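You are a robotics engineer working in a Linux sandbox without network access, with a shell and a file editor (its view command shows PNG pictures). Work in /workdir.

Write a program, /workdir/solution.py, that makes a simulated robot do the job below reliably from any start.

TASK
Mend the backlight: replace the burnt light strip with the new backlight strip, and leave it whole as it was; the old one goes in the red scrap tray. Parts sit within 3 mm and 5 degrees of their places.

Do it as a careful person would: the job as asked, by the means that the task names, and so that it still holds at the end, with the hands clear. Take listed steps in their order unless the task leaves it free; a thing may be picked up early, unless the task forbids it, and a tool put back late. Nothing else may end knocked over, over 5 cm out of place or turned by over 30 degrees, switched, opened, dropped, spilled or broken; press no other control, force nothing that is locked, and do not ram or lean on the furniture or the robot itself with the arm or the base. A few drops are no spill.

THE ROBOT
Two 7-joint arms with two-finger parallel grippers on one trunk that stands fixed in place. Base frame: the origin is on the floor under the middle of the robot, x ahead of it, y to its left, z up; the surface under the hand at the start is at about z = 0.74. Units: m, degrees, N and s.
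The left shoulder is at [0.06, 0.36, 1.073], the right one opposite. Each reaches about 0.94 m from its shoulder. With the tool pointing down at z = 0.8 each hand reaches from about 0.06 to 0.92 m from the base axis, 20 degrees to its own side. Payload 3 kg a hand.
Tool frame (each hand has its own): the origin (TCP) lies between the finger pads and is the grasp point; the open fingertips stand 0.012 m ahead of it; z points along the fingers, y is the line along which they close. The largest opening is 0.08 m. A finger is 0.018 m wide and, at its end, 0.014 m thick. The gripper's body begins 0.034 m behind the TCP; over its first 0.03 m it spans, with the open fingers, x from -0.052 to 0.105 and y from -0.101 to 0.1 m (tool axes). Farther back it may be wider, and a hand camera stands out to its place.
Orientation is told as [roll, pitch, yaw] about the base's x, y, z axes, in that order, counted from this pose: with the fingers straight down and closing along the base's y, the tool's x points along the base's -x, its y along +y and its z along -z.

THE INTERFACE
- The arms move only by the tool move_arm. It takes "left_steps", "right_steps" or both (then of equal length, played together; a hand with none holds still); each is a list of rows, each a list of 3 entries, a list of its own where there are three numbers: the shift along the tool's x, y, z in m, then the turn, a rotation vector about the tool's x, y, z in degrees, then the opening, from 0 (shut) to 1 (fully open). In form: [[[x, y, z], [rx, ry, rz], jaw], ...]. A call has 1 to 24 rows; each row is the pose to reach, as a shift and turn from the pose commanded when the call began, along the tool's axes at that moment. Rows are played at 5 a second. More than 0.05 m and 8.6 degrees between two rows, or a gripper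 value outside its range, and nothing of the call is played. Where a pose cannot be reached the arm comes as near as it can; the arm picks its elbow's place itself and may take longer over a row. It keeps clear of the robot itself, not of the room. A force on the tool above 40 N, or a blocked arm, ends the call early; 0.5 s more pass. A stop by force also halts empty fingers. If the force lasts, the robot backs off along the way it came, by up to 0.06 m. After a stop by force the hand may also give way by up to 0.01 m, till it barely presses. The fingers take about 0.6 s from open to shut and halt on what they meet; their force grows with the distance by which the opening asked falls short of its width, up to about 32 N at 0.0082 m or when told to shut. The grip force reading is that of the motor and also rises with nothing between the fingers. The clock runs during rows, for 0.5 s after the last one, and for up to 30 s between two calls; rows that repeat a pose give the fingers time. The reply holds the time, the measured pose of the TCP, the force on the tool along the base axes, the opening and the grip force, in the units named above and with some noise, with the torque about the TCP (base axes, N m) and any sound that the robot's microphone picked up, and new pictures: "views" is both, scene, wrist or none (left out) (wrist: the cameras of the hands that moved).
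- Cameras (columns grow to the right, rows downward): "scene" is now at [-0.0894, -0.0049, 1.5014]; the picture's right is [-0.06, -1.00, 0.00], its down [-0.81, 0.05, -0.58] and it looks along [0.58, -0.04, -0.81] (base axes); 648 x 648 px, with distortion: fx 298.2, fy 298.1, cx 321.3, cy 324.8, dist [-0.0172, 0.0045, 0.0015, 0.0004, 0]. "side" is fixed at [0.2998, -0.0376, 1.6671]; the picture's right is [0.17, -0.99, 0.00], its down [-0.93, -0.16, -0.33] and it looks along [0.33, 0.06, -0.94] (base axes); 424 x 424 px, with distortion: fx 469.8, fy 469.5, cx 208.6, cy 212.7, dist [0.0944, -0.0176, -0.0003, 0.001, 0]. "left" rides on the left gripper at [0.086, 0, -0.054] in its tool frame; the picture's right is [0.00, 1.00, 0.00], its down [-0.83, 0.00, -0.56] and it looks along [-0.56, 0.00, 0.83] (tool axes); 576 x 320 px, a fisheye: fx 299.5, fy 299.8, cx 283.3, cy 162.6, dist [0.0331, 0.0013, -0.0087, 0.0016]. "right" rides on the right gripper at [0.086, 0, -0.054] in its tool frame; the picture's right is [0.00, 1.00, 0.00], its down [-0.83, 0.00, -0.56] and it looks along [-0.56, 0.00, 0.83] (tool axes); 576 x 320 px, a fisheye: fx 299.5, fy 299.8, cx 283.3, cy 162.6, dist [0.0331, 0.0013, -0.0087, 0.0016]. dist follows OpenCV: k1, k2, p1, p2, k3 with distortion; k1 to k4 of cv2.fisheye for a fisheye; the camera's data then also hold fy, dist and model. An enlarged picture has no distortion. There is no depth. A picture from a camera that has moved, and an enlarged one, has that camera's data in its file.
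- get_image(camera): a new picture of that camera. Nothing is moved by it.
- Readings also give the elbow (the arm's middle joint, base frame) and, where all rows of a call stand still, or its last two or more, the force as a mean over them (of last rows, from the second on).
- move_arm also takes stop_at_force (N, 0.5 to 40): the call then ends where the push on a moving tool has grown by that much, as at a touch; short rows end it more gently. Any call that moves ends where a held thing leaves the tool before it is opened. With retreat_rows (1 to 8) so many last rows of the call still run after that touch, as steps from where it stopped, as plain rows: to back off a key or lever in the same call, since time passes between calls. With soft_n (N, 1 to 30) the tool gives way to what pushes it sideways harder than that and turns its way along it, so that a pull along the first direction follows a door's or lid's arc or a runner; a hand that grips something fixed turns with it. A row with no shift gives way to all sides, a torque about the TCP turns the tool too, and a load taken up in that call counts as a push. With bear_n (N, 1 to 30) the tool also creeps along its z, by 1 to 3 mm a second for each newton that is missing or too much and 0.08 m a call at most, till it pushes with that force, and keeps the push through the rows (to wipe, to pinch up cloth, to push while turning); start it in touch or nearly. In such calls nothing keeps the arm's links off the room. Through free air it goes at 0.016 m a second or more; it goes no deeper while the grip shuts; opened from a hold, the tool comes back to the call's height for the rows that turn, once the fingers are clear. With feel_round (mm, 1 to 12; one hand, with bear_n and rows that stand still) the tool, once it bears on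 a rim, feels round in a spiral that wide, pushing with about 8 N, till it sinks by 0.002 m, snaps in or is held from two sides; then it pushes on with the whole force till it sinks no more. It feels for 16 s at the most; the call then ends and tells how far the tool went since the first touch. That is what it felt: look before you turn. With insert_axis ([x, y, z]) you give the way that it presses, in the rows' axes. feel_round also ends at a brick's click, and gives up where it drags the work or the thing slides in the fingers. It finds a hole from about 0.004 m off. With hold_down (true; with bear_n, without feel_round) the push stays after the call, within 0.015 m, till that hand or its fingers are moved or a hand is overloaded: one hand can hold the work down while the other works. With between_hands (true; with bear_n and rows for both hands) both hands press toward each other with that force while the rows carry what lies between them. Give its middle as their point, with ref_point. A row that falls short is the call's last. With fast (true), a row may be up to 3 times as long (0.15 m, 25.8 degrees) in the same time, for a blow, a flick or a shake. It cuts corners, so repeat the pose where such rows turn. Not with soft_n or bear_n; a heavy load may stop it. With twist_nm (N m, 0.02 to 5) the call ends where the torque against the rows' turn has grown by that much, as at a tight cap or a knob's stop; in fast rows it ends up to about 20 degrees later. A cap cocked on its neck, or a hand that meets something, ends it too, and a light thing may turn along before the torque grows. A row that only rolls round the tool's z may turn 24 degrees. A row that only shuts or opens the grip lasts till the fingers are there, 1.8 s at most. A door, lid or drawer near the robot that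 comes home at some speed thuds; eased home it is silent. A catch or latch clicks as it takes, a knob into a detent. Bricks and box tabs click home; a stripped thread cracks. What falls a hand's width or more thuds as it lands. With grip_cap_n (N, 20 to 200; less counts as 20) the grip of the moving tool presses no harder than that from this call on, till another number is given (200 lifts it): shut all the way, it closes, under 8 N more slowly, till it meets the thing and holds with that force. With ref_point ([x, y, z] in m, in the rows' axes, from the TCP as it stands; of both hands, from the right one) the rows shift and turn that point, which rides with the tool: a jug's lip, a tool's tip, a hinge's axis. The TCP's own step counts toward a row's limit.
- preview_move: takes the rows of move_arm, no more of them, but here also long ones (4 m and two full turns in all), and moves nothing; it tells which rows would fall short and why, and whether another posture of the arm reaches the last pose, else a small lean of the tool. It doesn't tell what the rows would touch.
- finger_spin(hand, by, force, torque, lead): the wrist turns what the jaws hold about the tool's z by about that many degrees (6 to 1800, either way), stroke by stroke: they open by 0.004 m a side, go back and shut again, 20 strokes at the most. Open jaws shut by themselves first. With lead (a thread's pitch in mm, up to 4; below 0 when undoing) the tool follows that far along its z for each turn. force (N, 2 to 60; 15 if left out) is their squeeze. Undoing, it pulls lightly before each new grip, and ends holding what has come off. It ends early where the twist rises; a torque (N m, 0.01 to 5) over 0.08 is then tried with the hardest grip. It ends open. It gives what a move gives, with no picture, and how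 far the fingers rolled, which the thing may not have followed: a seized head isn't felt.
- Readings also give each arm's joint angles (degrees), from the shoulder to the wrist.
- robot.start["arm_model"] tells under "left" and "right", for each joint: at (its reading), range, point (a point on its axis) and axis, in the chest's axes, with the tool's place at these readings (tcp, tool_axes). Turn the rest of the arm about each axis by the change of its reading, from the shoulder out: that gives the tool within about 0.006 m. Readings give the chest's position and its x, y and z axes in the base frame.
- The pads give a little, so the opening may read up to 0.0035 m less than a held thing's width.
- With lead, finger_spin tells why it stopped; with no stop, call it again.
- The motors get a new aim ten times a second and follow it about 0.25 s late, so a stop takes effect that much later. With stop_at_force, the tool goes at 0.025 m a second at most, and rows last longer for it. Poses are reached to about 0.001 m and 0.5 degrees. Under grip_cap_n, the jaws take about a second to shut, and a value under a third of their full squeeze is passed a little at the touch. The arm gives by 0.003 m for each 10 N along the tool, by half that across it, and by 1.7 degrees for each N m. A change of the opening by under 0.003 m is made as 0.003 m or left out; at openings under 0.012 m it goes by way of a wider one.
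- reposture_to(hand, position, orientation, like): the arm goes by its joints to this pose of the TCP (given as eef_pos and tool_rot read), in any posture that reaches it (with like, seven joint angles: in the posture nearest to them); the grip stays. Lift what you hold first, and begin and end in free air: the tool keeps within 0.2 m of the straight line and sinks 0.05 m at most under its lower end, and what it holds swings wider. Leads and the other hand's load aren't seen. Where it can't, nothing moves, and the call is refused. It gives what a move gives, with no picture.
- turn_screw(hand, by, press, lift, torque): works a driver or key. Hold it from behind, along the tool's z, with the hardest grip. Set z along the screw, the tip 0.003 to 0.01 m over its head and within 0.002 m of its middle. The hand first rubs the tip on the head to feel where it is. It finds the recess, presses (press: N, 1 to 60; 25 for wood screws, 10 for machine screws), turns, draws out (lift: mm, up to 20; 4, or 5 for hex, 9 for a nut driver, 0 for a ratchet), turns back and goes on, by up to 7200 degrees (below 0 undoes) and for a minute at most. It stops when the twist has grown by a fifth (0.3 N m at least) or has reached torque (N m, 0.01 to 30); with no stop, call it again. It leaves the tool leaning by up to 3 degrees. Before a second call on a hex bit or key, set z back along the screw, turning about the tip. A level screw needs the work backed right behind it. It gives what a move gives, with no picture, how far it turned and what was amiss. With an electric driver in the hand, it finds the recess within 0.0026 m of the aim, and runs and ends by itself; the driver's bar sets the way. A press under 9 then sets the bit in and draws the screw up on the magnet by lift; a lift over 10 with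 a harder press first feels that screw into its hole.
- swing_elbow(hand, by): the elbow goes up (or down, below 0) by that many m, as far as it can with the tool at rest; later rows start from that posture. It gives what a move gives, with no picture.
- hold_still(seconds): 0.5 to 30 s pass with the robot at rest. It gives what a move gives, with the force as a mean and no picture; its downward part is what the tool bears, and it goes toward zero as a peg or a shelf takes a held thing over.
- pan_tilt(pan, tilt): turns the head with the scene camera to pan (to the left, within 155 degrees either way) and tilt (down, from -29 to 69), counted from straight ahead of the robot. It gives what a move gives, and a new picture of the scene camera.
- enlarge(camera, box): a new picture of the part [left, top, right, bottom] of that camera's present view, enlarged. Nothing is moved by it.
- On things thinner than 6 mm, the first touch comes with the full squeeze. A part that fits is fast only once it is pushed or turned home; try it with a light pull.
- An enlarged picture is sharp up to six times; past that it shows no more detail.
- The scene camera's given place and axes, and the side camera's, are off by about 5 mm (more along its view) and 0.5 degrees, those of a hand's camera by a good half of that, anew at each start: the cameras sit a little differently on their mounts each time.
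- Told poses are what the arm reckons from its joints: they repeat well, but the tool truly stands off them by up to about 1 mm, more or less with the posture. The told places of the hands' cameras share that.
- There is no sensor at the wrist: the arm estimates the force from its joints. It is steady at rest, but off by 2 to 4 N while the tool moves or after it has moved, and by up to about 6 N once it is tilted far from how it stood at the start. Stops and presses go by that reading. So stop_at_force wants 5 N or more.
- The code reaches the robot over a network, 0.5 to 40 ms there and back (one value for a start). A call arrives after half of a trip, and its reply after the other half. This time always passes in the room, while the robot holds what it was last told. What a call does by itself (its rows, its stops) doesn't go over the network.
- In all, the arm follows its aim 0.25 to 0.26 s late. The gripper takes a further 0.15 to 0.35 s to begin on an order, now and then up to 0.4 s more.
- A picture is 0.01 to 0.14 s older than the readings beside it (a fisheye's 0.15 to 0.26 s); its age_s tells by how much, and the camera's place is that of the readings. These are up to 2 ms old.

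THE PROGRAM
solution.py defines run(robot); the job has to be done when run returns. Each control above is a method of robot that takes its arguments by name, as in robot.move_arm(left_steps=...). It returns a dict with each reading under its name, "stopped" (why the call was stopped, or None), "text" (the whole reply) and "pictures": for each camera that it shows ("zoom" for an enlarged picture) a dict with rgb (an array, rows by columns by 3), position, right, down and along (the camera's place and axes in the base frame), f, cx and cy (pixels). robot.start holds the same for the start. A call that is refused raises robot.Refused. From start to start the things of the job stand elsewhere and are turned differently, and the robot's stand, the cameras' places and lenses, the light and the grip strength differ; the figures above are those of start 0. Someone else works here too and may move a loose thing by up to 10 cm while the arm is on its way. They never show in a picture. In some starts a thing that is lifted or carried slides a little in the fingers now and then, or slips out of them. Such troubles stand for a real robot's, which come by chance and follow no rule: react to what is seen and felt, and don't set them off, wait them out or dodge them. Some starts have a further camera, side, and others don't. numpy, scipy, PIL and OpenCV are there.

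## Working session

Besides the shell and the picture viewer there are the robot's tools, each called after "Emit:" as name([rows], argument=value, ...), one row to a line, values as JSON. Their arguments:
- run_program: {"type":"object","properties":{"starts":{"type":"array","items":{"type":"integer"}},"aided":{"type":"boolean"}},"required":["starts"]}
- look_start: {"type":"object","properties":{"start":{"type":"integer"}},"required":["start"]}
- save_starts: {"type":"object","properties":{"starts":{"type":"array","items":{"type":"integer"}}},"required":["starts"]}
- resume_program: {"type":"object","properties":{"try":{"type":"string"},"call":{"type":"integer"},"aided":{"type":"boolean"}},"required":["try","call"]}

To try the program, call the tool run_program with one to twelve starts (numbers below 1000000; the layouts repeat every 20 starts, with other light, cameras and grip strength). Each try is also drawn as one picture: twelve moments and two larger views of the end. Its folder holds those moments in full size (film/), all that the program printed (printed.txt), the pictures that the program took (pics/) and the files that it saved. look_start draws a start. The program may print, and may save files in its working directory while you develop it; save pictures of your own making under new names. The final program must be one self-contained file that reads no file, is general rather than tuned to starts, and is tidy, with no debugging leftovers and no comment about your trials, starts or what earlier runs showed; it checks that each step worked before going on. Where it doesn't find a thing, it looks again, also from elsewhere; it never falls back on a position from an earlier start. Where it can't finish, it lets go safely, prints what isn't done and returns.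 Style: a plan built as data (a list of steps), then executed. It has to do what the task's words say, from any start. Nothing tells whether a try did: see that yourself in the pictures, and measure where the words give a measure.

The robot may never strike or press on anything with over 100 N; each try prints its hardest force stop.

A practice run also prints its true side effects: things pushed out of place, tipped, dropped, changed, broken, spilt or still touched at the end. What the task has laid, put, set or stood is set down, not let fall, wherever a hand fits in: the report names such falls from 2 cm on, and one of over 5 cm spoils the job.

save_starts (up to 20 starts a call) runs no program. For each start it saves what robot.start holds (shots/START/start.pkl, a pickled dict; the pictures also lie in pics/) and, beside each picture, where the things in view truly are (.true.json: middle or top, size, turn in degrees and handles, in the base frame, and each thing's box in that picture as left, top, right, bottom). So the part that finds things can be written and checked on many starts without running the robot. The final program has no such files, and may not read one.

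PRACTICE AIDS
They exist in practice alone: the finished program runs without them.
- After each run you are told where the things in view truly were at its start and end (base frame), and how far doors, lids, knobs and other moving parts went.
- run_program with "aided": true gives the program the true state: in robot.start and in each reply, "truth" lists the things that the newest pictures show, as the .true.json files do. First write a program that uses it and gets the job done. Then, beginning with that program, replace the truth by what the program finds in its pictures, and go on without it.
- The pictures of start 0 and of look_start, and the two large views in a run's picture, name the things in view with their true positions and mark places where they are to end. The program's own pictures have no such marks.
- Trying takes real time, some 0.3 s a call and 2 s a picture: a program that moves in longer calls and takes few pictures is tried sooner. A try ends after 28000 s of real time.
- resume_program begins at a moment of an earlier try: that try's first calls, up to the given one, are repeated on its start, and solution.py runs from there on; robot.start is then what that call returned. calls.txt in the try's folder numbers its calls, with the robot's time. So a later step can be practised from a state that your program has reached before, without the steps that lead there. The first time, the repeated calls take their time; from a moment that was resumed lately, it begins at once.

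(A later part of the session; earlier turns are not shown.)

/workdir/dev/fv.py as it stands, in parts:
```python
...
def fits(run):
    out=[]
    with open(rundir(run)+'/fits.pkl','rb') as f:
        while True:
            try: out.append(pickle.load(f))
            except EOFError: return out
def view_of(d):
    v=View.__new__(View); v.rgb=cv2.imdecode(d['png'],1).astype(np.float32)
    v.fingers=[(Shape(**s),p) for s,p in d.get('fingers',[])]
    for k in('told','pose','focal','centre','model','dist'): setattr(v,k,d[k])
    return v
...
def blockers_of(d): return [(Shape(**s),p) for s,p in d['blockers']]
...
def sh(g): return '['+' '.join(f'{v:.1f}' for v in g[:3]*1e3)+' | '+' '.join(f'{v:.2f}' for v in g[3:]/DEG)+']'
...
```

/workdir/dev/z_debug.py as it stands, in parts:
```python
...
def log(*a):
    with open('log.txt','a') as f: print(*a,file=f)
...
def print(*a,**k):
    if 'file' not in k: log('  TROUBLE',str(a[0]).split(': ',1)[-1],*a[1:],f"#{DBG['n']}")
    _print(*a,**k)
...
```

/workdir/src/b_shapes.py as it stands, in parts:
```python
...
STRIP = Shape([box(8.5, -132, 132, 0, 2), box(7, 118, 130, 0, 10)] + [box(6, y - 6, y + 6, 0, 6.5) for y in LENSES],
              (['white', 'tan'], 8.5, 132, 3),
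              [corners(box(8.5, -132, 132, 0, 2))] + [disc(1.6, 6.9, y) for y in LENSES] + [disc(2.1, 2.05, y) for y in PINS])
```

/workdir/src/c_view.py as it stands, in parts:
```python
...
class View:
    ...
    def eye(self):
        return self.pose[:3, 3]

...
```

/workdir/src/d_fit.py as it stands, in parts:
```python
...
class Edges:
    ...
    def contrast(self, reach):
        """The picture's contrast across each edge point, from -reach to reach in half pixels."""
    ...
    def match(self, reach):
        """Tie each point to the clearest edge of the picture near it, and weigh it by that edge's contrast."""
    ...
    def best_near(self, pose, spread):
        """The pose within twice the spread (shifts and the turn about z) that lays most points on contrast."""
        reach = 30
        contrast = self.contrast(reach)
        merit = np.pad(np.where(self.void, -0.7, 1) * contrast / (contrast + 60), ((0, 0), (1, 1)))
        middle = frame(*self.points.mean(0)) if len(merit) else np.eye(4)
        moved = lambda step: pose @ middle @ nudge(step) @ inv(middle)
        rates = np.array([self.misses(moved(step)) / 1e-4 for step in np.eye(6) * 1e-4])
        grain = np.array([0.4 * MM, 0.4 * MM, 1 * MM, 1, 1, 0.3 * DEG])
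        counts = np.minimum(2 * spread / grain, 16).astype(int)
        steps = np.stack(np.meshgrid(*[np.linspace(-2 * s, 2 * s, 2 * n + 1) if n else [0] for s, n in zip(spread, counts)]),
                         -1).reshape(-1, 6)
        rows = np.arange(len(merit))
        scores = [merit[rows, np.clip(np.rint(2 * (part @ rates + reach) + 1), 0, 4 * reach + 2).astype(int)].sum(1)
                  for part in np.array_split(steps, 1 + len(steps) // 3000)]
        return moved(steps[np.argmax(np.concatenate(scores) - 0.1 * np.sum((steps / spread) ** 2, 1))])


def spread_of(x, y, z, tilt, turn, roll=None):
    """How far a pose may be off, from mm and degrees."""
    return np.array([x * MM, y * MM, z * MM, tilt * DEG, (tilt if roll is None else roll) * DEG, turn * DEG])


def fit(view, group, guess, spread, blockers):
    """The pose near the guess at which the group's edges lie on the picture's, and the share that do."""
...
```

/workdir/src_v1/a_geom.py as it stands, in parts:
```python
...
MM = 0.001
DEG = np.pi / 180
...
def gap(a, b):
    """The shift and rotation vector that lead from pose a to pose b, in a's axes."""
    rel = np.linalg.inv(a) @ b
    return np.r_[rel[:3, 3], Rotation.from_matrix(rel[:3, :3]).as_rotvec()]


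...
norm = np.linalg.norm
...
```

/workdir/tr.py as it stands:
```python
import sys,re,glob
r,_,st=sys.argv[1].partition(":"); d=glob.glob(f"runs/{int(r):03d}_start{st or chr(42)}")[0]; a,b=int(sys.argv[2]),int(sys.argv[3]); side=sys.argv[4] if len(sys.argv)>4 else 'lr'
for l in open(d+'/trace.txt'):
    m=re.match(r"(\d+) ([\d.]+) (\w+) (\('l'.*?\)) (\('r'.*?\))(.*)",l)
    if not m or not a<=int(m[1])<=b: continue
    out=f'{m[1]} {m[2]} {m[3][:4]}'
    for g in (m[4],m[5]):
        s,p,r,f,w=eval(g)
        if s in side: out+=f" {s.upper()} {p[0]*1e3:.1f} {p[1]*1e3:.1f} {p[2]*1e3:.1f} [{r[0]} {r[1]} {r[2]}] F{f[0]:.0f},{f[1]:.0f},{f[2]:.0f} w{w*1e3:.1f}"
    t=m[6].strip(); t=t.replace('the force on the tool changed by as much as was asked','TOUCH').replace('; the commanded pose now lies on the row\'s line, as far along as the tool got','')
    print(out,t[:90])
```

Emit:
run_program(starts=[1,4], aided=true)

```text
start 1: the program ran to its end; ended at 1341 s after 1163 calls; force stops 17, the hardest at 45 N; side effects: none; picture: runs/024_start1/film.png
truly, at the start (base frame, m): new backlight strip middle [0.567, 0.135, 0.763], turned 0.0 degrees; framed diffuser middle [0.597, -0.09, 0.782], turned -90.0 degrees; long rim bar middle [0.506, -0.09, 0.786], turned -90.0 degrees; long rim bar middle [0.688, -0.09, 0.786], turned -90.0 degrees; short rim bar middle [0.597, 0.061, 0.786], turned -90.0 degrees; short rim bar middle [0.597, -0.241, 0.786], turned -90.0 degrees; backlight scrap top [0.602, 0.211, 0.752], turned 88.0 degrees; red scrap tray middle [0.602, 0.211, 0.759], turned 88.0 degrees; repair board middle [0.567, -0.12, 0.749], turned -90.0 degrees; backlight pan middle [0.597, -0.09, 0.768], turned -90.0 degrees; yellow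 cloth middle [0.77, 0.484, 0.76], its own corners [[0.677, 0.553, 0.741], [0.712, 0.452, 0.741], [0.833, 0.389, 0.741], [0.763, 0.57, 0.758]], 22% lying open; leaflet middle [0.893, -0.078, 0.873], turned -95.0 degrees
truly, at the end (base frame, m): new backlight strip middle [0.604, -0.087, 0.762], turned -89.0 degrees; framed diffuser middle [0.604, -0.087, 0.782], turned -89.0 degrees; long rim bar middle [0.513, -0.089, 0.786], turned -89.0 degrees; long rim bar middle [0.695, -0.085, 0.786], turned -89.0 degrees; short rim bar middle [0.601, 0.064, 0.786], turned -89.0 degrees; short rim bar middle [0.472, -0.48, 0.754], turned 0.0 degrees; burnt light strip middle [0.602, 0.209, 0.757], turned -1.0 degrees; backlight scrap top [0.602, 0.21, 0.752], turned 88.0 degrees; red scrap tray middle [0.602, 0.21, 0.759], turned 88.0 degrees; white lead plug middle [0.696, -0.643, 0.752], turned 0.0 degrees; backlight pan middle [0.604, -0.087, 0.768], turned -89.0 degrees; yellow cloth middle [0.77, 0.484, 0.76], its own corners [[0.677, 0.553, 0.741], [0.712, 0.452, 0.741], [0.833, 0.389, 0.741], [0.763, 0.57, 0.758]], 22% lying open; repair board middle [0.569, -0.119, 0.749], turned -90.0 degrees; white lead middle [0.79, -0.643, 0.751]; lead board middle [0.79, -0.698, 0.744], turned -90.0 degrees; leaflet middle [0.893, -0.078, 0.873], turned -95.0 degrees
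Could not put in the near rim bar: the near rim bar does not go into its seat.
Could not put in the right rim bar: the right rim bar does not go into its seat.
Could not put in the right rim bar: stopped in row 8 (right hand): the held thing left the tool; the commanded pose is now the measured one.
Could not put in the right rim bar: the right rim bar does not go into its seat.
Could not put in the right rim bar: the right rim bar does not go into its seat.
Could not put in the right rim bar: the pan is not where it was.
Could not put in the right rim bar: the pan is not where it was.
Not done: put in the right rim bar; look the backlight over

start 4: the program ran to its end; ended at 877 s after 713 calls; force stops 2, the hardest at 43 N; side effects: none; picture: runs/024_start4/film.png
truly, at the start (base frame, m): new backlight strip middle [0.517, 0.085, 0.763], turned 0.0 degrees; framed diffuser middle [0.547, -0.14, 0.782], turned -90.0 degrees; long rim bar middle [0.456, -0.14, 0.786], turned -90.0 degrees; long rim bar middle [0.638, -0.14, 0.786], turned -90.0 degrees; short rim bar middle [0.547, 0.011, 0.786], turned -90.0 degrees; short rim bar middle [0.547, -0.291, 0.786], turned -90.0 degrees; backlight scrap top [0.517, 0.195, 0.752], turned -90.0 degrees; red scrap tray middle [0.517, 0.195, 0.759], turned -90.0 degrees; backlight pan middle [0.547, -0.14, 0.768], turned -90.0 degrees; repair board middle [0.517, -0.17, 0.749], turned -90.0 degrees; leaflet middle [0.824, -0.093, 0.873], turned -90.0 degrees; yellow cloth middle [0.72, 0.434, 0.76], its own corners [[0.627, 0.503, 0.741], [0.662, 0.402, 0.741], [0.783, 0.339, 0.741], [0.713, 0.52, 0.758]], 22% lying open
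truly, at the end (base frame, m): new backlight strip middle [0.545, -0.141, 0.762], turned -90.0 degrees; framed diffuser middle [0.545, -0.141, 0.782], turned -90.0 degrees; long rim bar middle [0.454, -0.141, 0.786], turned -90.0 degrees; long rim bar middle [0.636, -0.14, 0.786], turned -90.0 degrees; short rim bar middle [0.544, 0.01, 0.786], turned -90.0 degrees; short rim bar middle [0.546, -0.292, 0.786], turned -90.0 degrees; burnt light strip middle [0.516, 0.193, 0.757], turned 0.0 degrees; backlight scrap top [0.517, 0.194, 0.752], turned -90.0 degrees; red scrap tray middle [0.517, 0.194, 0.759], turned -90.0 degrees; white lead plug middle [0.646, -0.693, 0.752], turned 0.0 degrees; repair board middle [0.517, -0.17, 0.749], turned -90.0 degrees; grey lead plug middle [0.633, -0.753, 0.752], turned -2.0 degrees; yellow cloth middle [0.72, 0.434, 0.76], its own corners [[0.627, 0.503, 0.741], [0.662, 0.402, 0.741], [0.783, 0.339, 0.741], [0.713, 0.52, 0.758]], 22% lying open; backlight pan middle [0.545, -0.141, 0.768], turned -90.0 degrees; blue lead plug middle [0.603, -0.808, 0.752], turned -4.0 degrees; lead board middle [0.74, -0.748, 0.744], turned -90.0 degrees
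Could not put in the right support pin: the right support pin is not where it was.
```

```bash
cd /workdir && python lg.py 24; grep -E "spot|yellow|tray|fix" runs/024_start4/log.txt | cut -c1-130; awk '/== again/{f=1} /== put_in/{f=0} f' runs/024_start4/log.txt | cut -c1-150; awk '/== skew/{f=1} f' runs/024_start4/log.txt | cut -c1-150
```

```text
##### runs/024_start1
 | surve  | calib r | calib l | find_  | -rrb 10/10N | -lrb 19/22N | -nrb 13/11N | -frb 5/10N | -d | find_  <ROW 0 > | -lsp 5/22N | -rsp 7/10N | scrap bs | again bs <GUESSES burnt strip [([4, 300, 4], 88), ([4, 298, 4], 88), ([4, 305, 4 > | +ns t0.3 | +rsp t4.4 t4.2 t4.0 t4.0 t3.9 | +lsp t3.3 | +d t-0.1 | +frb t2.0 | +nrb t9.3 t9.6 t9.6 t9.7 <near rim bar does not go into its seat. #598 > t2.6 | +lrb t1.7 | skew  | +rrb t1.5 <#708 40Nr> t2.4 <#730 40Nr> t0.7 <#751 40Nr> t2.1 <#773 40Nr> <right rim bar does not go into its seat. #773 > <#779 left the tool> <stopped in row 8 (right hand): held thing left tool; commanded pose is #779> <GUESSES right rim bar [([-40, -238, 0], -55), ([-40, -238, 0], -55)] > t1.2 <#836 40Nr> t1.4 <#857 40Nr> t1.3 <#878 40Nr> t-0.1 <#899 40Nr> <right rim bar does not go into its seat. #899 > t1.0 <#944 40Nr> t1.2 <#966 40Nr> t1.2 <#987 40Nr> t0.3 <#1008 40Nr> <right rim bar does not go into its seat. #1008 > <#1019 40Nr> t0.7 <#1053 40Nr> t1.1 <#1074 40Nr> <pan is not where it was. #1080 > t0.8 <#1123 40Nr> t1.8 <#1144 40Nr> <pan is not where it was. #1150 > | give_  <Not done: put in right rim bar; look backlight over #1162 > END 1340.8
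##### runs/024_start4
 | surve  | calib r | calib l | find_  | -rrb 9/9N | -lrb 14/15N | -nrb 18/20N | -frb 9/10N | -d | find_  <ROW 0 > | -lsp 8/11N | -rsp 8/10N | scrap bs | again bs <GUESSES burnt strip [([-31, 335, 4], 90), ([-31, 334, 4], 90), ([-31,  > <#353 40Nl> | +ns t5.5 t7.9 t7.7 t-0.4 | +rsp <right support pin is not where it was. #428 > <GUESSES right support pin [([-88, -311, 0], 1), ([-88, -311, 0], 1)] > t4.1 t4.2 t6.4 t3.9 | +lsp t3.2 | +d t-0.1 | +frb t1.5 | +nrb t1.9 | +lrb t1.7 | skew  | +rrb t1.5 <#689 40Nr> t0.9 | finis  END 876.5
  spot pan #3 p0 s=0.84 [-38.0 -128.0 0.0 | 0.00 0.00 0.00] T(-15,-12,0 yaw 0 tilt 0)
  spot tray #3 p1 s=0.89 [332.0 36.0 0.0 | 0.00 0.00 1.50] T(-9,-9,0 yaw -2 tilt 0)
  spot strip #3 p2 s=0.70 [222.0 38.0 0.0 | 0.00 0.00 0.00] T(-7,-9,0 yaw 0 tilt 0)
  spot pan #8 p3 s=0.65 [-16.0 -14.0 0.0 | 0.00 0.00 0.00] T(1,2,0 yaw 0 tilt 0)
  fix [-1.4 1.1 0.1 | 0.00 -0.09 0.05] pan [ 0.5473 -0.1397  0.7489]
  spot pan #29 p4 s=0.65 [-2.0 2.0 0.0 | 0.00 0.00 -0.00] T(2,-2,-1 yaw 0 tilt 0)
  fix [0.3 0.8 1.4 | -0.07 0.10 0.05] pan [ 0.5467 -0.1393  0.7486]
  spot strip #48 p5 s=0.76 [-8.0 10.0 0.0 | 0.00 0.00 0.00] T(3,-1,-1 yaw 0 tilt 0)
    yellow 0.30
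    yellow 0.03
    yellow 0.01
    yellow 0.16
    yellow 0.03
  spot tray #319 p6 s=0.83 [-9.7 10.3 0.0 | 0.00 0.00 -1.50] T(1,1,-1 yaw 0 tilt 0)
  tray #332 f28 [1.9 0.0 -0.1 | -0.01 0.00 0.13] s=0.98/42 T(1,-1,-1 yaw -0 tilt 0)
  spot tray #341 p7 s=0.63 [0.0 -0.0 0.0 | 0.00 0.00 0.00] T(1,-0,-1 yaw 0 tilt 0)
  spot strip #341 p8 s=0.63 [2.0 2.0 0.0 | 0.00 0.00 0.00] T(2,-2,-1 yaw 0 tilt 0)
  spot tray #344 p9 s=0.62 [0.0 -0.0 0.0 | 0.00 0.00 0.00] T(1,-0,-1 yaw 0 tilt 0)
  spot strip #347 p10 s=0.63 [2.0 2.0 0.0 | 0.00 0.00 0.00] T(2,-2,-1 yaw 0 tilt 0)
    yellow 0.31
    yellow 0.22
  tray #360 f34 [1.5 0.0 0.4 | 0.01 0.00 0.32] s=0.93/43 T(1,-1,-1 yaw -0 tilt 0)
  spot tray #369 p11 s=0.63 [0.0 -0.0 0.0 | 0.00 0.00 0.00] T(1,-0,-1 yaw 0 tilt 0)
  spot strip #369 p12 s=0.62 [0.0 2.0 0.0 | 0.00 0.00 0.00] T(2,-1,-1 yaw 0 tilt 0)
  spot pin #435 p13 s=0.74 [9.2 -80.1 0.0 | 0.00 0.00 -0.00] T(0,1,-1 yaw -17 tilt 0)
  spot pin #438 p14 s=0.72 [0.0 0.0 0.0 | 0.00 0.00 -0.00] T(0,1,-1 yaw -17 tilt 0)
== again burnt strip #341 t=464.8
  spot tray #344 p9 s=0.62 [0.0 -0.0 0.0 | 0.00 0.00 0.00] T(1,-0,-1 yaw 0 tilt 0)
  spot strip #347 p10 s=0.63 [2.0 2.0 0.0 | 0.00 0.00 0.00] T(2,-2,-1 yaw 0 tilt 0)
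    yellow 0.31
    yellow 0.22
  GUESSES burnt strip [([-31, 335, 4], 90), ([-31, 334, 4], 90), ([-31, 340, 4], 90)]
  part #351 f29 [-0.3 -1.4 -0.3 | 0.32 0.00 0.12] s=0.97/120 T(1,-1,-1 yaw 0 tilt 0) w=23.8
  part #351 f30 [1.4 -1.4 0.0 | 0.33 0.00 0.13] s=0.97/120 T(1,-1,-1 yaw 0 tilt 0) w=23.8
  part #351 f31 [-4.6 -5.5 2.3 | -0.78 -0.00 0.14] s=0.69/118 T(-3,-1,-3 yaw 0 tilt 0) w=23.8
  #353 t=485.0 stopped in row 5 (left hand): the force on the tool passed its limit at 40 N (the readings are from after the stop); the commanded pose
  held #357 f32 [0.8 -0.4 -0.4 | -0.11 0.07 0.17] s=0.92/60 T(0,-1,0 yaw 0 tilt 0) w=15.6
  held #360 f33 [0.3 -0.1 -0.4 | -0.04 0.02 0.01] s=0.92/61 T(1,-1,-0 yaw 0 tilt 0) w=15.6
  tray #360 f34 [1.5 0.0 0.4 | 0.01 0.00 0.32] s=0.93/43 T(1,-1,-1 yaw -0 tilt 0)
  let go z=3.2
  spot tray #369 p11 s=0.63 [0.0 -0.0 0.0 | 0.00 0.00 0.00] T(1,-0,-1 yaw 0 tilt 0)
  spot strip #369 p12 s=0.62 [0.0 2.0 0.0 | 0.00 0.00 0.00] T(2,-1,-1 yaw 0 tilt 0)
== skew  #656 t=814.3
== put_in right rim bar #656 t=814.3
  pan r #662 f79 [0.1 -1.3 -0.6 | -0.01 -0.00 -0.35] s=0.97/185 T(-0,-0,-0 yaw -0 tilt 0)
  part #666 f80 [0.1 -2.3 0.0 | 0.02 -0.00 -0.28] s=0.76/58 T(-0,3,-1 yaw 0 tilt 0) w=23.5
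  held #672 f81 [-0.7 2.6 -0.0 | -0.43 -0.02 0.16] s=0.96/25 T(0,1,-1 yaw 0 tilt 0) w=11.6
  held #675 f82 [-0.0 -0.5 -0.1 | -0.28 -0.00 -0.11] s=0.96/25 T(1,0,-2 yaw -0 tilt 0) w=11.6
  pan r #675 f83 [-2.1 0.4 -0.2 | -0.00 0.01 -0.06] s=0.70/54 T(2,-1,-1 yaw 0 tilt 0)
  touch [-0.1 -0.2 1.5 | -0.01 -0.03 -0.11] F=0
  #689 t=852.3 stopped in row 2 (right hand): the force on the tool passed its limit at 43 N (the readings are from after the stop); the commanded pos
  miss [0.6 1.7 -0.3 | 0.39 -0.13 -0.01] F=0
  held #692 f84 [-0.1 -0.5 -0.0 | -1.22 -0.00 -0.10] s=0.92/25 T(0,-0,-1 yaw 0 tilt 1) w=11.6
  held #695 f85 [0.1 0.1 -0.0 | -0.16 0.00 -0.02] s=0.92/25 T(0,-0,-1 yaw 0 tilt 1) w=11.6
  pan r #695 f86 [-0.1 -0.1 0.0 | 0.00 -0.00 -0.06] s=0.83/58 T(2,-1,-1 yaw 0 tilt 0)
  touch [0.1 0.1 0.9 | 0.22 -0.03 -0.07] F=-1
  #703 t=864.8 heard: snap
  home [0.1 0.0 -0.6 | -0.18 -0.13 0.13] F=17
  let go z=30.9
== finish  #706 t=867.9
  pan r #710 f87 [3.2 -0.2 -0.7 | -0.01 -0.00 0.47] s=0.96/190 T(-0,-0,-0 yaw -0 tilt 0)
END 876.5
```

```bash
cd /workdir && awk '/== put_in new/{f=1} /== put_in diff/{f=0} f' runs/024_start4/log.txt | cut -c1-120 | grep -v "spot\|GUESS"; echo; awk '/== put_in right sup/{f=1} /== put_in diff/{f=0} f' runs/024_start1/log.txt | cut -c1-120
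```

```text
== put_in new strip #369 t=502.6
  pan l #372 f35 [-1.4 -0.8 0.2 | 0.01 0.00 0.11] s=0.98/108 
  part #376 f36 [-0.1 -2.4 -0.2 | 0.10 0.00 0.18] s=0.99/118 T(1,-1,-0 yaw -0 tilt 0) w=23.8
  held #382 f37 [1.0 -0.3 -0.2 | 0.19 0.03 -0.19] s=0.95/56 T(0,-1,-1 yaw -0 tilt 0) w=15.6
  held #385 f38 [-1.1 -0.2 -3.1 | 1.15 -0.05 0.36] s=0.47/59 T(-0,-1,2 yaw 0 tilt 0) w=15.6
  pan l #385 f39 [0.2 0.2 -0.0 | 0.01 0.02 0.03] s=0.96/97 T(0,-1,-1 yaw -0 tilt 0)
  touch [0.8 -0.3 5.5 | 0.19 0.03 0.21] F=1
  miss [0.8 -0.3 5.5 | 0.19 0.03 0.21] F=1
  held #391 f40 [-1.1 1.2 -2.5 | -0.18 -0.03 0.17] s=0.31/59 T(-0,-3,-3 yaw 0 tilt 2) w=15.6
  held #394 f41 [-1.1 1.1 -2.6 | -0.20 -0.03 0.17] s=0.31/59 T(-0,-3,-3 yaw 0 tilt 2) w=15.6
  pan l #394 f42 [-0.0 0.1 0.0 | 0.02 0.01 0.00] s=0.92/99 T(0,-1,-1 yaw -0 tilt 0)
  touch [1.0 -0.8 7.9 | -0.01 -0.18 -0.09] F=1
  miss [1.0 -0.8 7.9 | -0.01 -0.18 -0.09] F=1
  held #400 f43 [-1.5 1.6 -1.8 | 0.23 -0.03 0.32] s=0.31/59 T(-0,-3,-2 yaw 0 tilt 2) w=15.6
  held #403 f44 [-1.3 1.7 -1.8 | -0.09 -0.03 0.24] s=0.34/59 T(-0,-3,-2 yaw 0 tilt 2) w=15.6
  pan l #403 f45 [-0.1 -0.1 0.3 | 0.02 0.01 -0.02] s=0.95/94 T(0,-1,-1 yaw -0 tilt 0)
  touch [0.3 -0.2 7.7 | -0.01 -0.08 -0.07] F=0
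  miss [0.3 -0.2 7.7 | -0.01 -0.08 -0.07] F=0
  held #409 f46 [-1.0 -0.8 -2.9 | 0.54 -0.11 0.42] s=0.43/60 T(-0,-0,2 yaw -1 tilt 1) w=15.6
  held #412 f47 [-1.0 -0.9 -2.9 | 0.48 -0.12 0.42] s=0.45/60 T(-1,0,2 yaw -1 tilt 1) w=15.6
  pan l #412 f48 [-0.1 -0.0 0.1 | 0.02 0.02 0.01] s=0.95/97 T(0,-1,-1 yaw -0 tilt 0)
  touch [0.3 0.3 -0.4 | -0.31 -0.18 -0.18] F=2
  home [0.3 0.3 -0.4 | -0.31 -0.18 -0.18] F=2
  let go z=8.6
== put_in right support pin #418 t=557.3
  pan r #424 f49 [0.5 -0.9 -0.4 | 0.00 0.00 -0.34] s=0.96/116 
  part #428 f50 [-0.0 0.0 0.0 | 0.00 0.00 -0.00] s=0.00/20 T(10,-79,-1 yaw -17 tilt 0) w=24.1
  TROUBLE the right support pin is not where it was. #428
  part #442 f51 [0.2 -1.2 0.9 | -0.00 -0.00 0.00] s=0.80/20 T(0,2,-2 yaw -17 tilt 0) w=24.1
  part #442 f52 [0.2 -1.2 0.9 | -0.00 -0.00 0.00] s=0.80/20 T(0,2,-2 yaw -17 tilt 0) w=24.1
  hold T(-1,1,-1 yaw -19 tilt 0) w=11.6
  hold T(-0,1,-2 yaw -19 tilt 0) w=11.6
  let go z=0.6
  pan r #460 f53 [-0.1 -0.1 -0.3 | 0.01 0.00 -0.01] s=0.96/116 
  part #464 f54 [-0.4 0.4 0.0 | -0.00 -0.00 0.00] s=0.70/20 T(-0,1,-1 yaw -19 tilt 0) w=24.5
  hold T(-1,1,-0 yaw -20 tilt 0) w=11.6
  hold T(-1,1,-1 yaw -20 tilt 0) w=11.6
  pan r #473 f55 [-0.1 0.0 -0.3 | 0.00 0.01 -0.05] s=0.96/74 T(0,0,-1 yaw 0 tilt 0)
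  touch [0.8 -0.3 4.1 | 0.10 -0.10 0.12] F=0
  miss [0.8 -0.3 4.1 | 0.10 -0.10 0.12] F=0
  hold T(-1,0,-0 yaw -20 tilt 0) w=11.6
  hold T(-1,0,-0 yaw -20 tilt 0) w=11.6
  pan r #482 f56 [-0.2 -0.1 -0.3 | 0.00 0.00 -0.03] s=0.95/75 T(0,0,-1 yaw 0 tilt 0)
  touch [0.6 -0.7 4.2 | 0.10 -0.00 -0.35] F=0
  miss [0.6 -0.7 4.2 | 0.10 -0.00 -0.35] F=0
  hold T(-1,1,-1 yaw -21 tilt 1) w=11.6
  hold T(-0,1,-1 yaw -21 tilt 1) w=11.6
  pan r #491 f57 [-0.1 0.7 -0.4 | -0.00 0.00 -0.02] s=0.92/75 T(0,1,-1 yaw 0 tilt 0)
  touch [0.9 0.4 6.4 | 0.10 0.00 0.17] F=0
  miss [0.9 0.4 6.4 | 0.10 0.00 0.17] F=0
  hold T(-0,1,-1 yaw -20 tilt 0) w=11.6
  hold T(-0,1,-1 yaw -20 tilt 0) w=11.6
  pan r #500 f58 [-0.2 -0.2 -0.4 | 0.00 0.00 0.05] s=0.99/74 T(1,-0,-0 yaw 0 tilt 0)
  touch [-0.2 -0.4 3.9 | 0.10 0.00 0.12] F=0
  #508 t=650.9 heard: snap
  home [-0.2 -0.1 -0.4 | 0.00 -0.10 0.22] F=7
  let go z=10.6
== put_in left support pin #511 t=653.6
  pan l #517 f59 [-0.0 1.0 0.2 | 0.01 0.00 0.43] s=1.00/108 T(1,-1,-1 yaw -0 tilt 0)
  part #521 f60 [-1.2 0.0 0.0 | 0.00 0.00 0.00] s=0.85/20 T(1,-0,-1 yaw -0 tilt 0) w=23.8
  hold T(-0,-0,1 yaw -0 tilt 0) w=11.9
  hold T(0,-1,1 yaw -0 tilt 0) w=11.9
  pan l #530 f61 [-0.1 -0.0 0.2 | 0.02 0.02 0.00] s=0.99/114 T(1,-1,-1 yaw -0 tilt 0)
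  touch [0.8 0.2 3.2 | 0.20 0.00 0.18] F=2
  #539 t=683.5 heard: snap
  home [0.8 0.1 -1.3 | 0.10 -0.20 0.18] F=12
  let go z=9.8

== put_in right support pin #402 t=549.0
  pan r #408 f40 [0.5 -0.6 0.0 | -0.01 0.00 -0.17] s=0.97/116 
  part #412 f41 [0.0 0.2 0.0 | -0.00 -0.00 -0.00] s=0.85/20 T(0,-0,-0 yaw 44 tilt 0) w=24.1
  hold T(-0,-0,-1 yaw 44 tilt 0) w=12.0
  hold T(0,-1,0 yaw 44 tilt 0) w=12.0
  pan r #421 f42 [-0.1 0.2 0.2 | -0.01 0.01 -0.16] s=0.99/74 T(-0,-1,-1 yaw 0 tilt 0)
  touch [0.1 0.1 4.4 | -0.00 0.20 0.35] F=2
  miss [0.1 0.1 4.4 | -0.00 0.20 0.35] F=2
  hold T(-0,-0,0 yaw 44 tilt 0) w=12.0
  hold T(0,0,-0 yaw 44 tilt 0) w=12.0
  pan r #430 f43 [-0.4 -0.4 0.1 | -0.01 0.01 -0.02] s=0.97/73 T(0,-0,-0 yaw 0 tilt 0)
  touch [0.3 -0.7 4.2 | 0.00 0.10 -0.13] F=0
  miss [0.3 -0.7 4.2 | 0.00 0.10 -0.13] F=0
  hold T(-0,-0,1 yaw 44 tilt 0) w=12.0
  hold T(-0,-0,-1 yaw 44 tilt 0) w=12.0
  pan r #439 f44 [-0.0 0.2 0.2 | -0.01 0.01 0.01] s=0.96/74 T(0,-0,-1 yaw 0 tilt 0)
  touch [0.2 1.3 4.0 | 0.10 -0.10 0.16] F=-0
  miss [0.2 1.3 4.0 | 0.10 -0.10 0.16] F=-0
  hold T(0,-0,-1 yaw 44 tilt 0) w=12.0
  hold T(0,-0,-0 yaw 44 tilt 0) w=12.0
  pan r #448 f45 [0.1 -0.3 0.0 | -0.00 0.01 -0.03] s=0.96/73 T(0,-0,-0 yaw 0 tilt 0)
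  touch [-0.4 -0.5 4.0 | 0.00 -0.10 0.19] F=1
  miss [-0.4 -0.5 4.0 | 0.00 -0.10 0.19] F=1
  hold T(0,-0,0 yaw 44 tilt 0) w=12.0
  hold T(0,-0,0 yaw 44 tilt 0) w=12.0
  pan r #457 f46 [0.7 -0.4 0.2 | -0.01 0.01 0.04] s=0.99/74 T(1,0,-1 yaw 0 tilt 0)
  touch [0.2 0.4 3.9 | 0.00 -0.10 0.15] F=2
  #466 t=612.6 heard: snap
  home [0.5 0.3 -1.0 | 0.00 -0.20 0.15] F=11
  let go z=10.1
== put_in left support pin #469 t=615.6
  pan l #475 f47 [-1.4 1.2 0.1 | 0.00 0.00 0.23] s=1.00/110 
  part #479 f48 [-0.6 -0.2 0.0 | 0.00 0.00 -0.00] s=0.65/20 T(0,-0,-1 yaw 0 tilt 0) w=23.8
  hold T(-0,-1,0 yaw 0 tilt 0) w=12.0
  hold T(-0,-0,-0 yaw -0 tilt 0) w=12.0
  pan l #488 f49 [-0.1 -0.2 0.1 | 0.01 0.01 0.02] s=0.98/116 T(1,-1,-1 yaw -0 tilt 0)
  touch [0.7 0.1 3.3 | 0.20 0.00 0.10] F=1
  #496 t=646.4 heard: snap
  home [0.8 -0.1 -0.5 | 0.10 0.00 0.10] F=8
  let go z=10.6
```

```bash
cd /workdir && awk '/== put_in far/{f=1} /== put_in left rim/{f=0} f' runs/024_start1/log.txt | cut -c1-120
```

```text
== put_in far rim bar #524 t=680.4
  pan r #528 f52 [0.1 0.0 -0.0 | 0.03 0.02 0.03] s=1.00/87 
  part #532 f53 [0.4 0.7 -0.0 | -0.00 0.00 -0.29] s=0.90/70 T(-1,-1,-0 yaw 0 tilt 0) w=23.7
  held #538 f54 [0.1 0.0 0.1 | -0.78 0.00 0.09] s=1.00/25 T(0,1,-1 yaw 0 tilt 0) w=11.8
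  held #541 f55 [-0.0 0.0 0.0 | -0.13 -0.00 -0.10] s=0.92/25 T(-0,1,-2 yaw 0 tilt 1) w=11.8
  pan r #541 f56 [-0.0 -0.0 0.4 | 0.01 0.01 0.24] s=1.00/23 T(0,-0,-1 yaw -0 tilt 0)
  touch [0.9 -0.5 2.0 | -0.51 -0.10 -0.11] F=3
  #548 t=708.4 heard: snap
  home [0.2 -0.4 0.4 | -0.51 -0.10 -0.11] F=13
  let go z=31.7
== put_in near rim bar #551 t=711.6
  pan r #555 f57 [0.1 0.1 0.1 | 0.02 0.01 -0.23] s=1.00/119 
  part #559 f58 [0.5 -1.9 0.0 | 0.00 0.00 -0.18] s=0.87/72 T(-0,2,-0 yaw 0 tilt 0) w=23.7
  held #565 f59 [0.2 0.0 0.1 | -1.04 0.00 0.17] s=1.00/24 T(-0,3,0 yaw 0 tilt 0) w=11.8
  held #568 f60 [0.0 0.0 -0.0 | 0.28 0.00 -0.08] s=0.96/24 T(-1,3,-2 yaw 0 tilt 1) w=11.8
  pan r #568 f61 [-1.7 -0.0 -0.0 | 0.00 -0.00 0.05] s=0.76/38 
  touch [0.0 0.3 9.3 | -0.55 -0.19 0.07] F=2
  miss [0.0 0.3 9.3 | -0.55 -0.19 0.07] F=2
  held #574 f62 [-0.2 0.0 0.0 | -0.13 -0.01 -0.05] s=0.96/24 T(0,2,-1 yaw 0 tilt 1) w=11.8
  held #577 f63 [0.2 0.0 0.0 | -0.18 0.01 0.02] s=0.92/24 T(0,2,-2 yaw 0 tilt 1) w=11.8
  pan r #577 f64 [-0.4 0.0 0.1 | 0.00 -0.00 -0.11] s=0.77/39 
  touch [0.8 -0.7 9.6 | -0.27 -0.20 0.14] F=1
  miss [0.8 -0.7 9.6 | -0.27 -0.20 0.14] F=1
  held #583 f65 [-0.3 0.0 0.1 | -0.48 -0.01 -0.13] s=0.92/25 T(-0,2,-2 yaw 0 tilt 1) w=11.8
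  held #586 f66 [0.1 0.0 0.1 | -0.32 0.00 -0.03] s=0.96/25 T(-0,2,-3 yaw 0 tilt 1) w=11.8
  pan r #586 f67 [0.2 -0.0 0.1 | 0.01 -0.00 -0.12] s=0.78/40 T(2,-0,-1 yaw 0 tilt 0)
  touch [-0.0 -0.2 9.6 | -0.56 -0.31 0.01] F=1
  miss [-0.0 -0.2 9.6 | -0.56 -0.31 0.01] F=1
  held #592 f68 [-0.1 -0.0 0.0 | -0.02 -0.00 0.07] s=0.96/24 T(-0,2,-3 yaw 0 tilt 1) w=11.8
  held #595 f69 [0.1 0.0 0.0 | -0.15 0.00 0.00] s=0.96/24 T(0,2,-2 yaw 0 tilt 1) w=11.8
  pan r #595 f70 [-0.4 0.0 0.1 | 0.00 -0.00 -0.01] s=0.78/40 T(3,-0,-0 yaw 0 tilt 0)
  touch [-0.3 -0.3 9.7 | -0.34 -0.10 -0.00] F=2
  miss [-0.3 -0.3 9.7 | -0.34 -0.10 -0.00] F=2
  TROUBLE the near rim bar does not go into its seat. #598
  held #603 f71 [0.2 0.0 0.1 | -0.33 0.01 0.00] s=0.96/24 T(0,2,-1 yaw 0 tilt 0) w=11.8
  held #606 f72 [-0.1 -0.0 0.0 | 0.25 -0.00 0.00] s=0.92/24 T(0,1,-3 yaw 0 tilt 1) w=11.8
  let go z=0.2
  pan r #615 f73 [2.6 -0.0 0.1 | 0.02 0.01 0.19] s=1.00/88 
  part #619 f74 [0.4 -0.1 0.0 | -0.01 -0.00 -0.32] s=0.89/71 T(-1,2,-0 yaw 0 tilt 0) w=23.7
  held #625 f75 [0.3 0.0 0.1 | -0.82 0.01 0.10] s=0.96/24 T(-0,2,-0 yaw 0 tilt 0) w=11.8
  held #628 f76 [-0.0 0.0 -0.0 | 0.33 -0.00 -0.12] s=1.00/24 T(-0,2,-2 yaw 0 tilt 1) w=11.8
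  pan r #628 f77 [-0.2 -0.0 -0.3 | -0.01 0.01 0.31] s=0.95/38 
  touch [0.2 0.6 2.6 | -0.39 0.01 -0.08] F=2
  #637 t=795.1 heard: snap
  home [0.4 -0.2 1.3 | -0.10 -0.19 -0.28] F=24
  let go z=32.7
```

```bash
cd /workdir && python dev/fv.py 24:1 scale=1.3 gain=1.3 61+60 77+76 && cp v/a.png v/b.png && python dev/fv.py 24:4 scale=1.3 gain=1.3 83+82 86+85 38 40 && python -c "
import cv2,numpy as np
cv2.imwrite('v/a.png',np.vstack([cv2.imread('v/b.png'),cv2.imread('v/a.png')]))"
```

```text
(no output)
```

View /workdir/v/a.png

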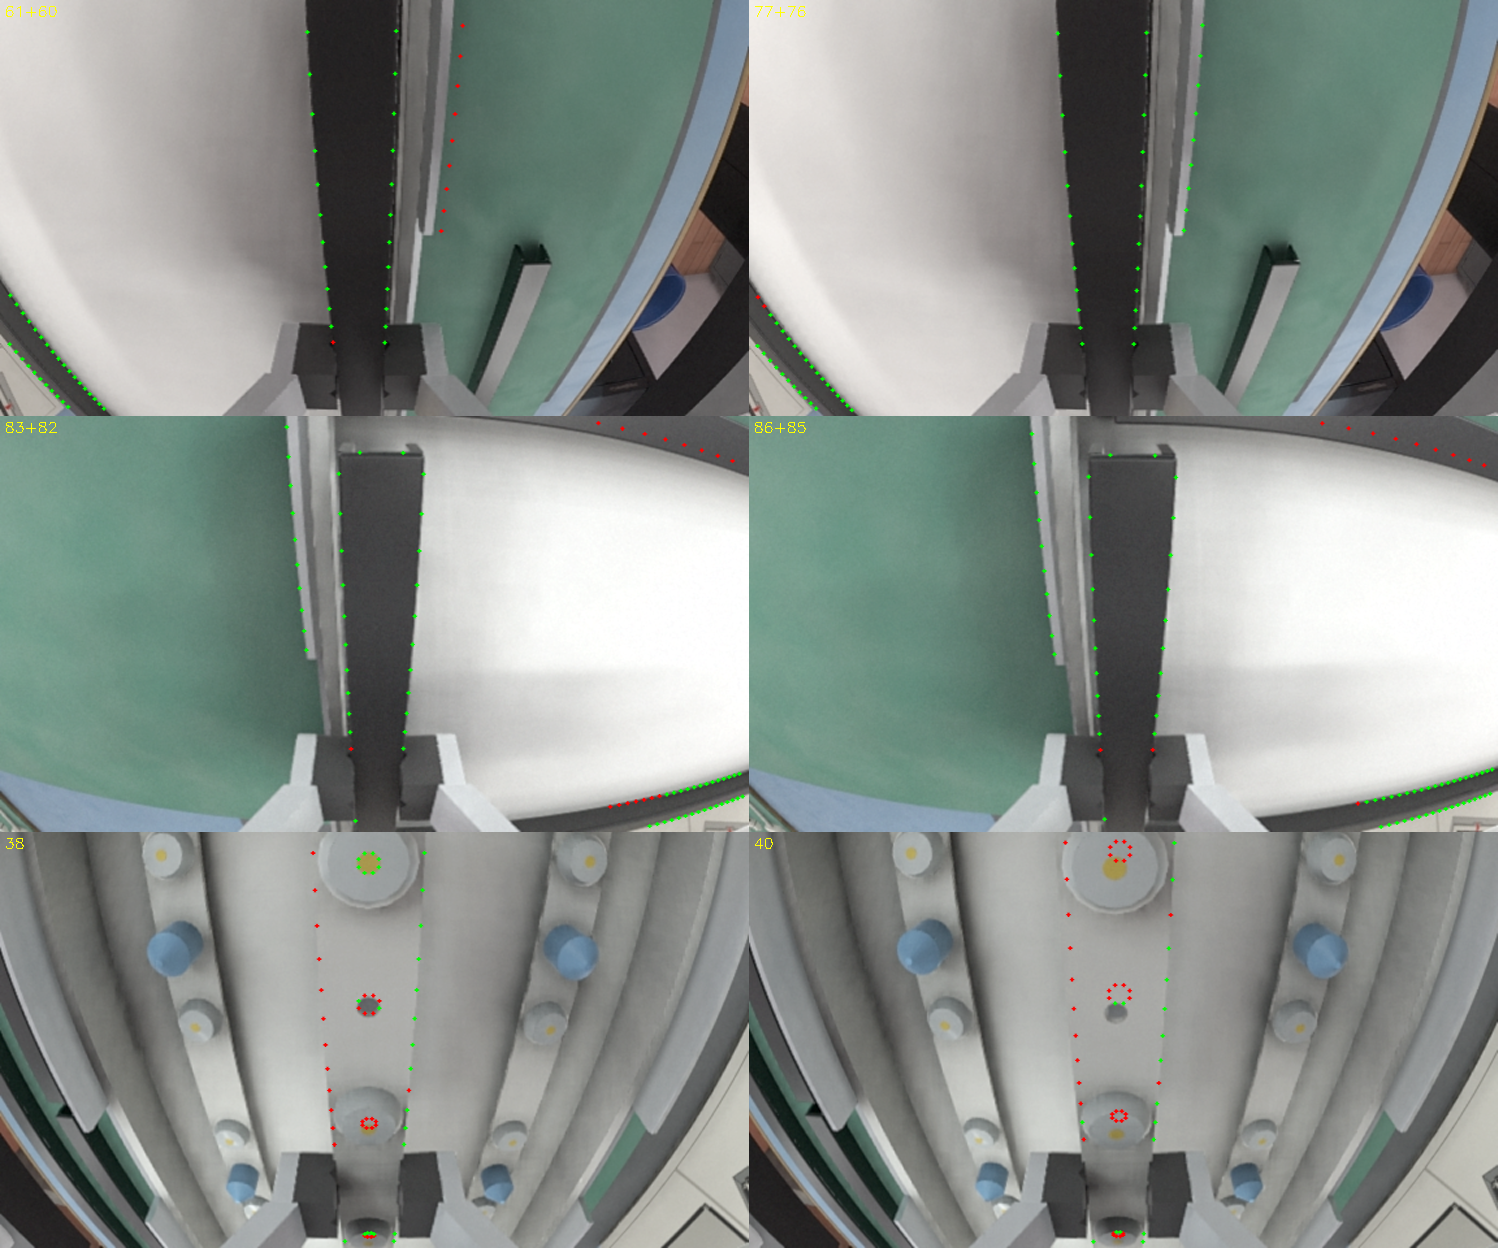

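```bash
cd /workdir && python - <<'E'
import re,glob,numpy as np
D={}
for f in glob.glob('runs/023_*/log.txt'):
    step=None;ab=None
    for l in open(f):
        if l.startswith('=='): step=' '.join(l.split()[2:-2])
        m=re.match(r'  (above|touch) \[(\S+) (\S+) (\S+) \| (\S+) (\S+) (\S+)\]',l)
        if m:
            v=[float(x) for x in m.groups()[1:]]
            if m[1]=='above': ab=v
            else: D.setdefault(step,[]).append([ab[0],ab[1],ab[5],v[0],v[1],v[5]])
np.set_printoptions(precision=2,suppress=True)
for k,a in D.items():
    a=np.array(a); print(f'{k:18}',len(a),'mean',a.mean(0),'sd',a.std(0))
A=np.vstack([np.array(a)-np.mean(a,0) for a in D.values()])
print([np.corrcoef(A[:,i],A[:,i+3])[0,1].round(2) for i in range(3)])
A=np.vstack(list(D.values())); print('rms touch',np.sqrt((A[:,3:]**2).mean(0)),'rms diff',np.sqrt(((A[:,3:]-A[:,:3])**2).mean(0)))
E
python tr.py 24:4 383 400 l
```

```text
new strip          5 mean [ 0.2   0.06  0.06  0.4  -0.36  0.06] sd [0.29 0.21 0.16 0.11 0.16 0.14]
right support pin  11 mean [ 0.05 -0.02  0.08  0.02  0.23  0.09] sd [0.38 0.29 0.15 0.18 0.59 0.16]
left support pin   20 mean [ 0.04 -0.12  0.04  0.27 -0.22  0.06] sd [0.27 0.32 0.15 0.37 0.43 0.13]
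diffuser           7 mean [-0.16  0.19  0.09 -0.13  0.14  0.05] sd [0.26 0.39 0.1  0.3  0.31 0.15]
far rim bar        5 mean [-0.14 -0.14  0.06  0.4  -0.54  0.02] sd [0.14 0.3  0.11 0.14 0.26 0.12]
near rim bar       5 mean [ 0.06  0.12 -0.13  0.04  0.02 -0.07] sd [0.26 0.48 0.13 0.28 0.2  0.08]
left rim bar       27 mean [-0.17 -0.12 -0.03 -0.37 -0.06 -0.07] sd [0.39 0.26 0.13 0.4  0.23 0.11]
right rim bar      3 mean [ 0.3   0.33 -0.01  0.    0.93 -0.04] sd [0.14 0.66 0.1  0.36 0.05 0.05]
[np.float64(0.39), np.float64(0.26), np.float64(0.8)]
rms touch [0.43 0.45 0.14] rms diff [0.42 0.46 0.09]
383 522.8 move L 542.9 -114.3 805.9 [0.0 -0.1 -89.3] F-0,0,-1 w15.6 
384 523.9 hold L 543.0 -114.1 806.0 [0.0 -0.2 -89.2] F-0,0,-1 w15.6 
385 523.9 get_ L 543.0 -114.1 806.0 [0.0 -0.2 -89.2] F-0,0,-1 w15.6 taken
386 525.1 move L 543.0 -114.5 785.8 [0.0 -0.2 -89.1] F-2,-1,1 w15.6 
387 526.4 move L 543.1 -114.2 776.2 [0.0 -0.2 -89.2] F-1,0,0 w15.6 
388 528.4 move L 543.3 -114.5 771.9 [0.0 0.0 -89.2] F-1,0,1 w15.6 stopped in row 8 (left hand): TOUCH
389 529.7 move L 542.5 -114.4 806.5 [0.0 -0.1 -89.2] F-0,-2,0 w15.6 
390 530.8 hold L 542.7 -114.5 806.3 [0.0 -0.2 -89.2] F-0,-2,0 w15.6 
391 530.8 get_ L 542.7 -114.5 806.3 [0.0 -0.2 -89.2] F-0,-2,0 w15.6 taken
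392 531.6 move L 542.8 -114.5 806.4 [0.0 -0.2 -89.2] F-1,-1,0 w15.6 
393 532.7 hold L 542.7 -114.5 806.4 [0.0 -0.2 -89.2] F-0,-1,0 w15.6 
394 532.7 get_ L 542.7 -114.5 806.4 [0.0 -0.2 -89.2] F-0,-1,0 w15.6 taken
395 533.8 move L 543.2 -113.0 786.0 [0.0 -0.1 -89.6] F0,-1,2 w15.6 
396 535.1 move L 543.1 -113.2 776.2 [0.0 -0.2 -89.7] F-1,-1,0 w15.6 
397 536.6 move L 543.5 -113.7 774.2 [0.2 -0.2 -89.5] F-1,-1,1 w15.6 stopped in row 5 (left hand): TOUCH
398 537.9 move L 542.4 -112.7 806.0 [0.1 -0.2 -89.5] F-0,-1,-1 w15.6 
399 539.0 hold L 542.5 -112.6 805.8 [0.1 -0.2 -89.5] F-0,-1,-1 w15.6 
400 539.0 get_ L 542.5 -112.6 805.8 [0.1 -0.2 -89.5] F-0,-1,-1 w15.6 taken
```

```bash
cd /workdir && python - <<'E'
p='src/d_fit.py'; s=open(p).read()
s=s.replace("grain = np.array([0.4 * MM, 0.4 * MM, 1 * MM, 1, 1, 0.3 * DEG])","grain = spread_of(0.4, 0.4, 1, 0.7, 0.3)")
s=s.replace('"""The pose within twice the spread (shifts and the turn about z) that lays most points on contrast."""','"""The pose within twice the spread that lays most points on contrast."""')
open(p,'w').write(s)
E
cat > dev/t14.py <<'E'
import sys,time; sys.path.insert(0,'dev')
from fv import *
def truth(d,name,pose):
    ts=[t for t in d['truth'] if name in t['name'] and not t.get('old')]
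    if not ts: return ''
    t=min(ts,key=lambda t:norm(np.array(t['centre'][:2])-pose[:2,3])); return f"T({(t['centre'][0]-pose[0,3])*1e3:.1f},{(t['centre'][1]-pose[1,3])*1e3:.1f},{(t['centre'][2]-.005-pose[2,3])*1e3:.1f} tilt {t['tilt']})"
for run in ['23:3','23:7','23:9','23:12','23:14','24:1','24:4']:
  for k,d in enumerate(fits(run)):
    if len(d['group'])>1 or len(d['group'][0][0]['hulls'])<3 or d['spread'][0]>.001: continue
    if run<'24' and k<37: continue
    v=view_of(d); g=[(STRIP,np.eye(4))]; t0=time.time()
    pose,s=fit(v,g,d['guess'],spread_of(*eval(sys.argv[1])),blockers_of(d))
    print(run,k,f"{d['support']:.2f} -> {s:.2f}",sh(gap(d['guess'],pose)),truth(d,'strip',pose))
E
python dev/t14.py "0.5,1.5,1.5,1.5,0.5,0.5"
```

```text
23:3 37 0.98 -> 0.98 [-0.2 0.1 -0.1 | 1.15 -0.09 -0.01] T(0.9,0.5,-1.0 tilt 1)
23:3 38 0.90 -> 0.90 [0.0 -1.2 -0.3 | -0.16 0.02 -0.01] T(0.8,0.9,-0.3 tilt 0)
23:7 37 0.97 -> 0.97 [1.1 0.8 0.1 | 0.28 0.04 -0.06] T(1.0,-0.5,-0.5 tilt 0)
23:7 40 0.96 -> 0.96 [0.9 -0.1 0.2 | 0.13 -0.13 -0.18] T(1.1,-0.9,-0.4 tilt 0)
23:7 41 0.78 -> 0.78 [-1.2 -1.1 -0.2 | -0.25 0.06 0.02] T(0.9,-0.3,-0.1 tilt 0)
23:9 37 0.97 -> 0.97 [0.3 -0.0 -1.1 | 0.37 -0.05 -0.14] T(-1.6,-0.5,0.3 tilt 0)
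23:9 38 0.80 -> 0.80 [1.0 0.7 0.3 | -0.49 0.01 0.03] T(-1.5,-0.4,-0.3 tilt 0)
23:12 37 0.98 -> 0.98 [-0.1 0.2 -0.2 | 0.20 -0.05 0.01] T(1.2,0.9,-0.4 tilt 0)
23:12 38 0.85 -> 0.85 [-0.6 -1.5 0.1 | -0.30 0.01 -0.08] T(1.3,0.2,-0.8 tilt 0)
23:14 37 0.97 -> 0.97 [1.2 0.5 0.2 | 0.33 -0.13 -0.07] T(-0.6,-1.1,0.0 tilt 0)
23:14 38 0.93 -> 0.93 [-0.4 1.3 -0.1 | -0.17 0.01 0.06] T(-0.2,0.1,-0.5 tilt 0)
24:1 26 0.94 -> 0.94 [-0.0 0.0 0.1 | -0.31 0.19 0.08] T(0.4,-0.3,-0.4 tilt 0)
24:1 27 0.98 -> 0.98 [1.1 -0.6 -0.1 | 0.37 0.02 0.02] T(0.5,-0.5,-0.8 tilt 0)
24:1 32 0.93 -> 0.93 [0.6 -0.5 -0.4 | -0.21 0.05 -0.12] T(0.3,-0.4,-0.8 tilt 0)
24:1 33 0.92 -> 0.92 [0.3 0.2 0.0 | -0.00 0.07 0.05] T(0.2,-1.0,-1.0 tilt 0)
24:1 37 0.98 -> 0.98 [0.8 -0.2 -0.3 | 0.37 -0.11 -0.03] T(-0.1,-0.5,-0.8 tilt 0)
24:1 38 0.86 -> 0.86 [-0.9 0.2 0.7 | -0.50 0.12 0.10] T(-0.1,-0.8,-0.8 tilt 0)
24:4 26 0.85 -> 0.85 [-0.7 -0.5 -0.0 | -0.13 0.24 0.03] T(0.2,-0.8,-1.1 tilt 0)
24:4 27 0.47 -> 0.47 [0.9 0.1 -3.6 | 0.91 0.36 -0.26] T(-0.0,-0.8,3.5 tilt 0)
24:4 32 0.92 -> 0.92 [0.8 -0.4 -0.4 | -0.11 0.07 0.17] T(0.4,-0.8,0.1 tilt 0)
24:4 33 0.92 -> 0.92 [0.3 -0.1 -0.4 | -0.04 0.01 0.01] T(0.6,-1.3,-0.2 tilt 0)
24:4 37 0.95 -> 0.95 [1.0 -0.3 -0.2 | 0.18 0.03 -0.19] T(0.4,-0.8,-0.7 tilt 0)
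24:4 38 0.47 -> 0.58 [-1.1 -0.1 -3.1 | 2.94 0.03 0.59] T(-0.3,-0.7,2.7 tilt 0)
24:4 40 0.31 -> 0.35 [-1.2 0.7 -0.1 | -2.50 -0.01 -0.05] T(0.1,-2.1,-0.6 tilt 2)
24:4 41 0.31 -> 0.33 [-1.2 0.6 -0.2 | -2.71 -0.02 -0.09] T(0.2,-2.0,-0.6 tilt 2)
24:4 43 0.31 -> 0.31 [-1.5 1.3 -2.0 | -0.14 -0.03 0.26] T(-0.3,-2.6,0.8 tilt 2)
24:4 44 0.34 -> 0.47 [-1.1 -0.7 -3.2 | 1.44 -0.12 0.46] T(-0.6,-0.3,2.2 tilt 2)
24:4 46 0.43 -> 0.33 [-1.1 1.4 -1.6 | -1.39 -0.04 0.17] T(0.2,-2.6,1.6 tilt 1)
24:4 47 0.45 -> 0.29 [-1.2 0.7 -1.9 | -1.16 -0.03 0.16] T(-0.5,-1.5,2.1 tilt 1)
```

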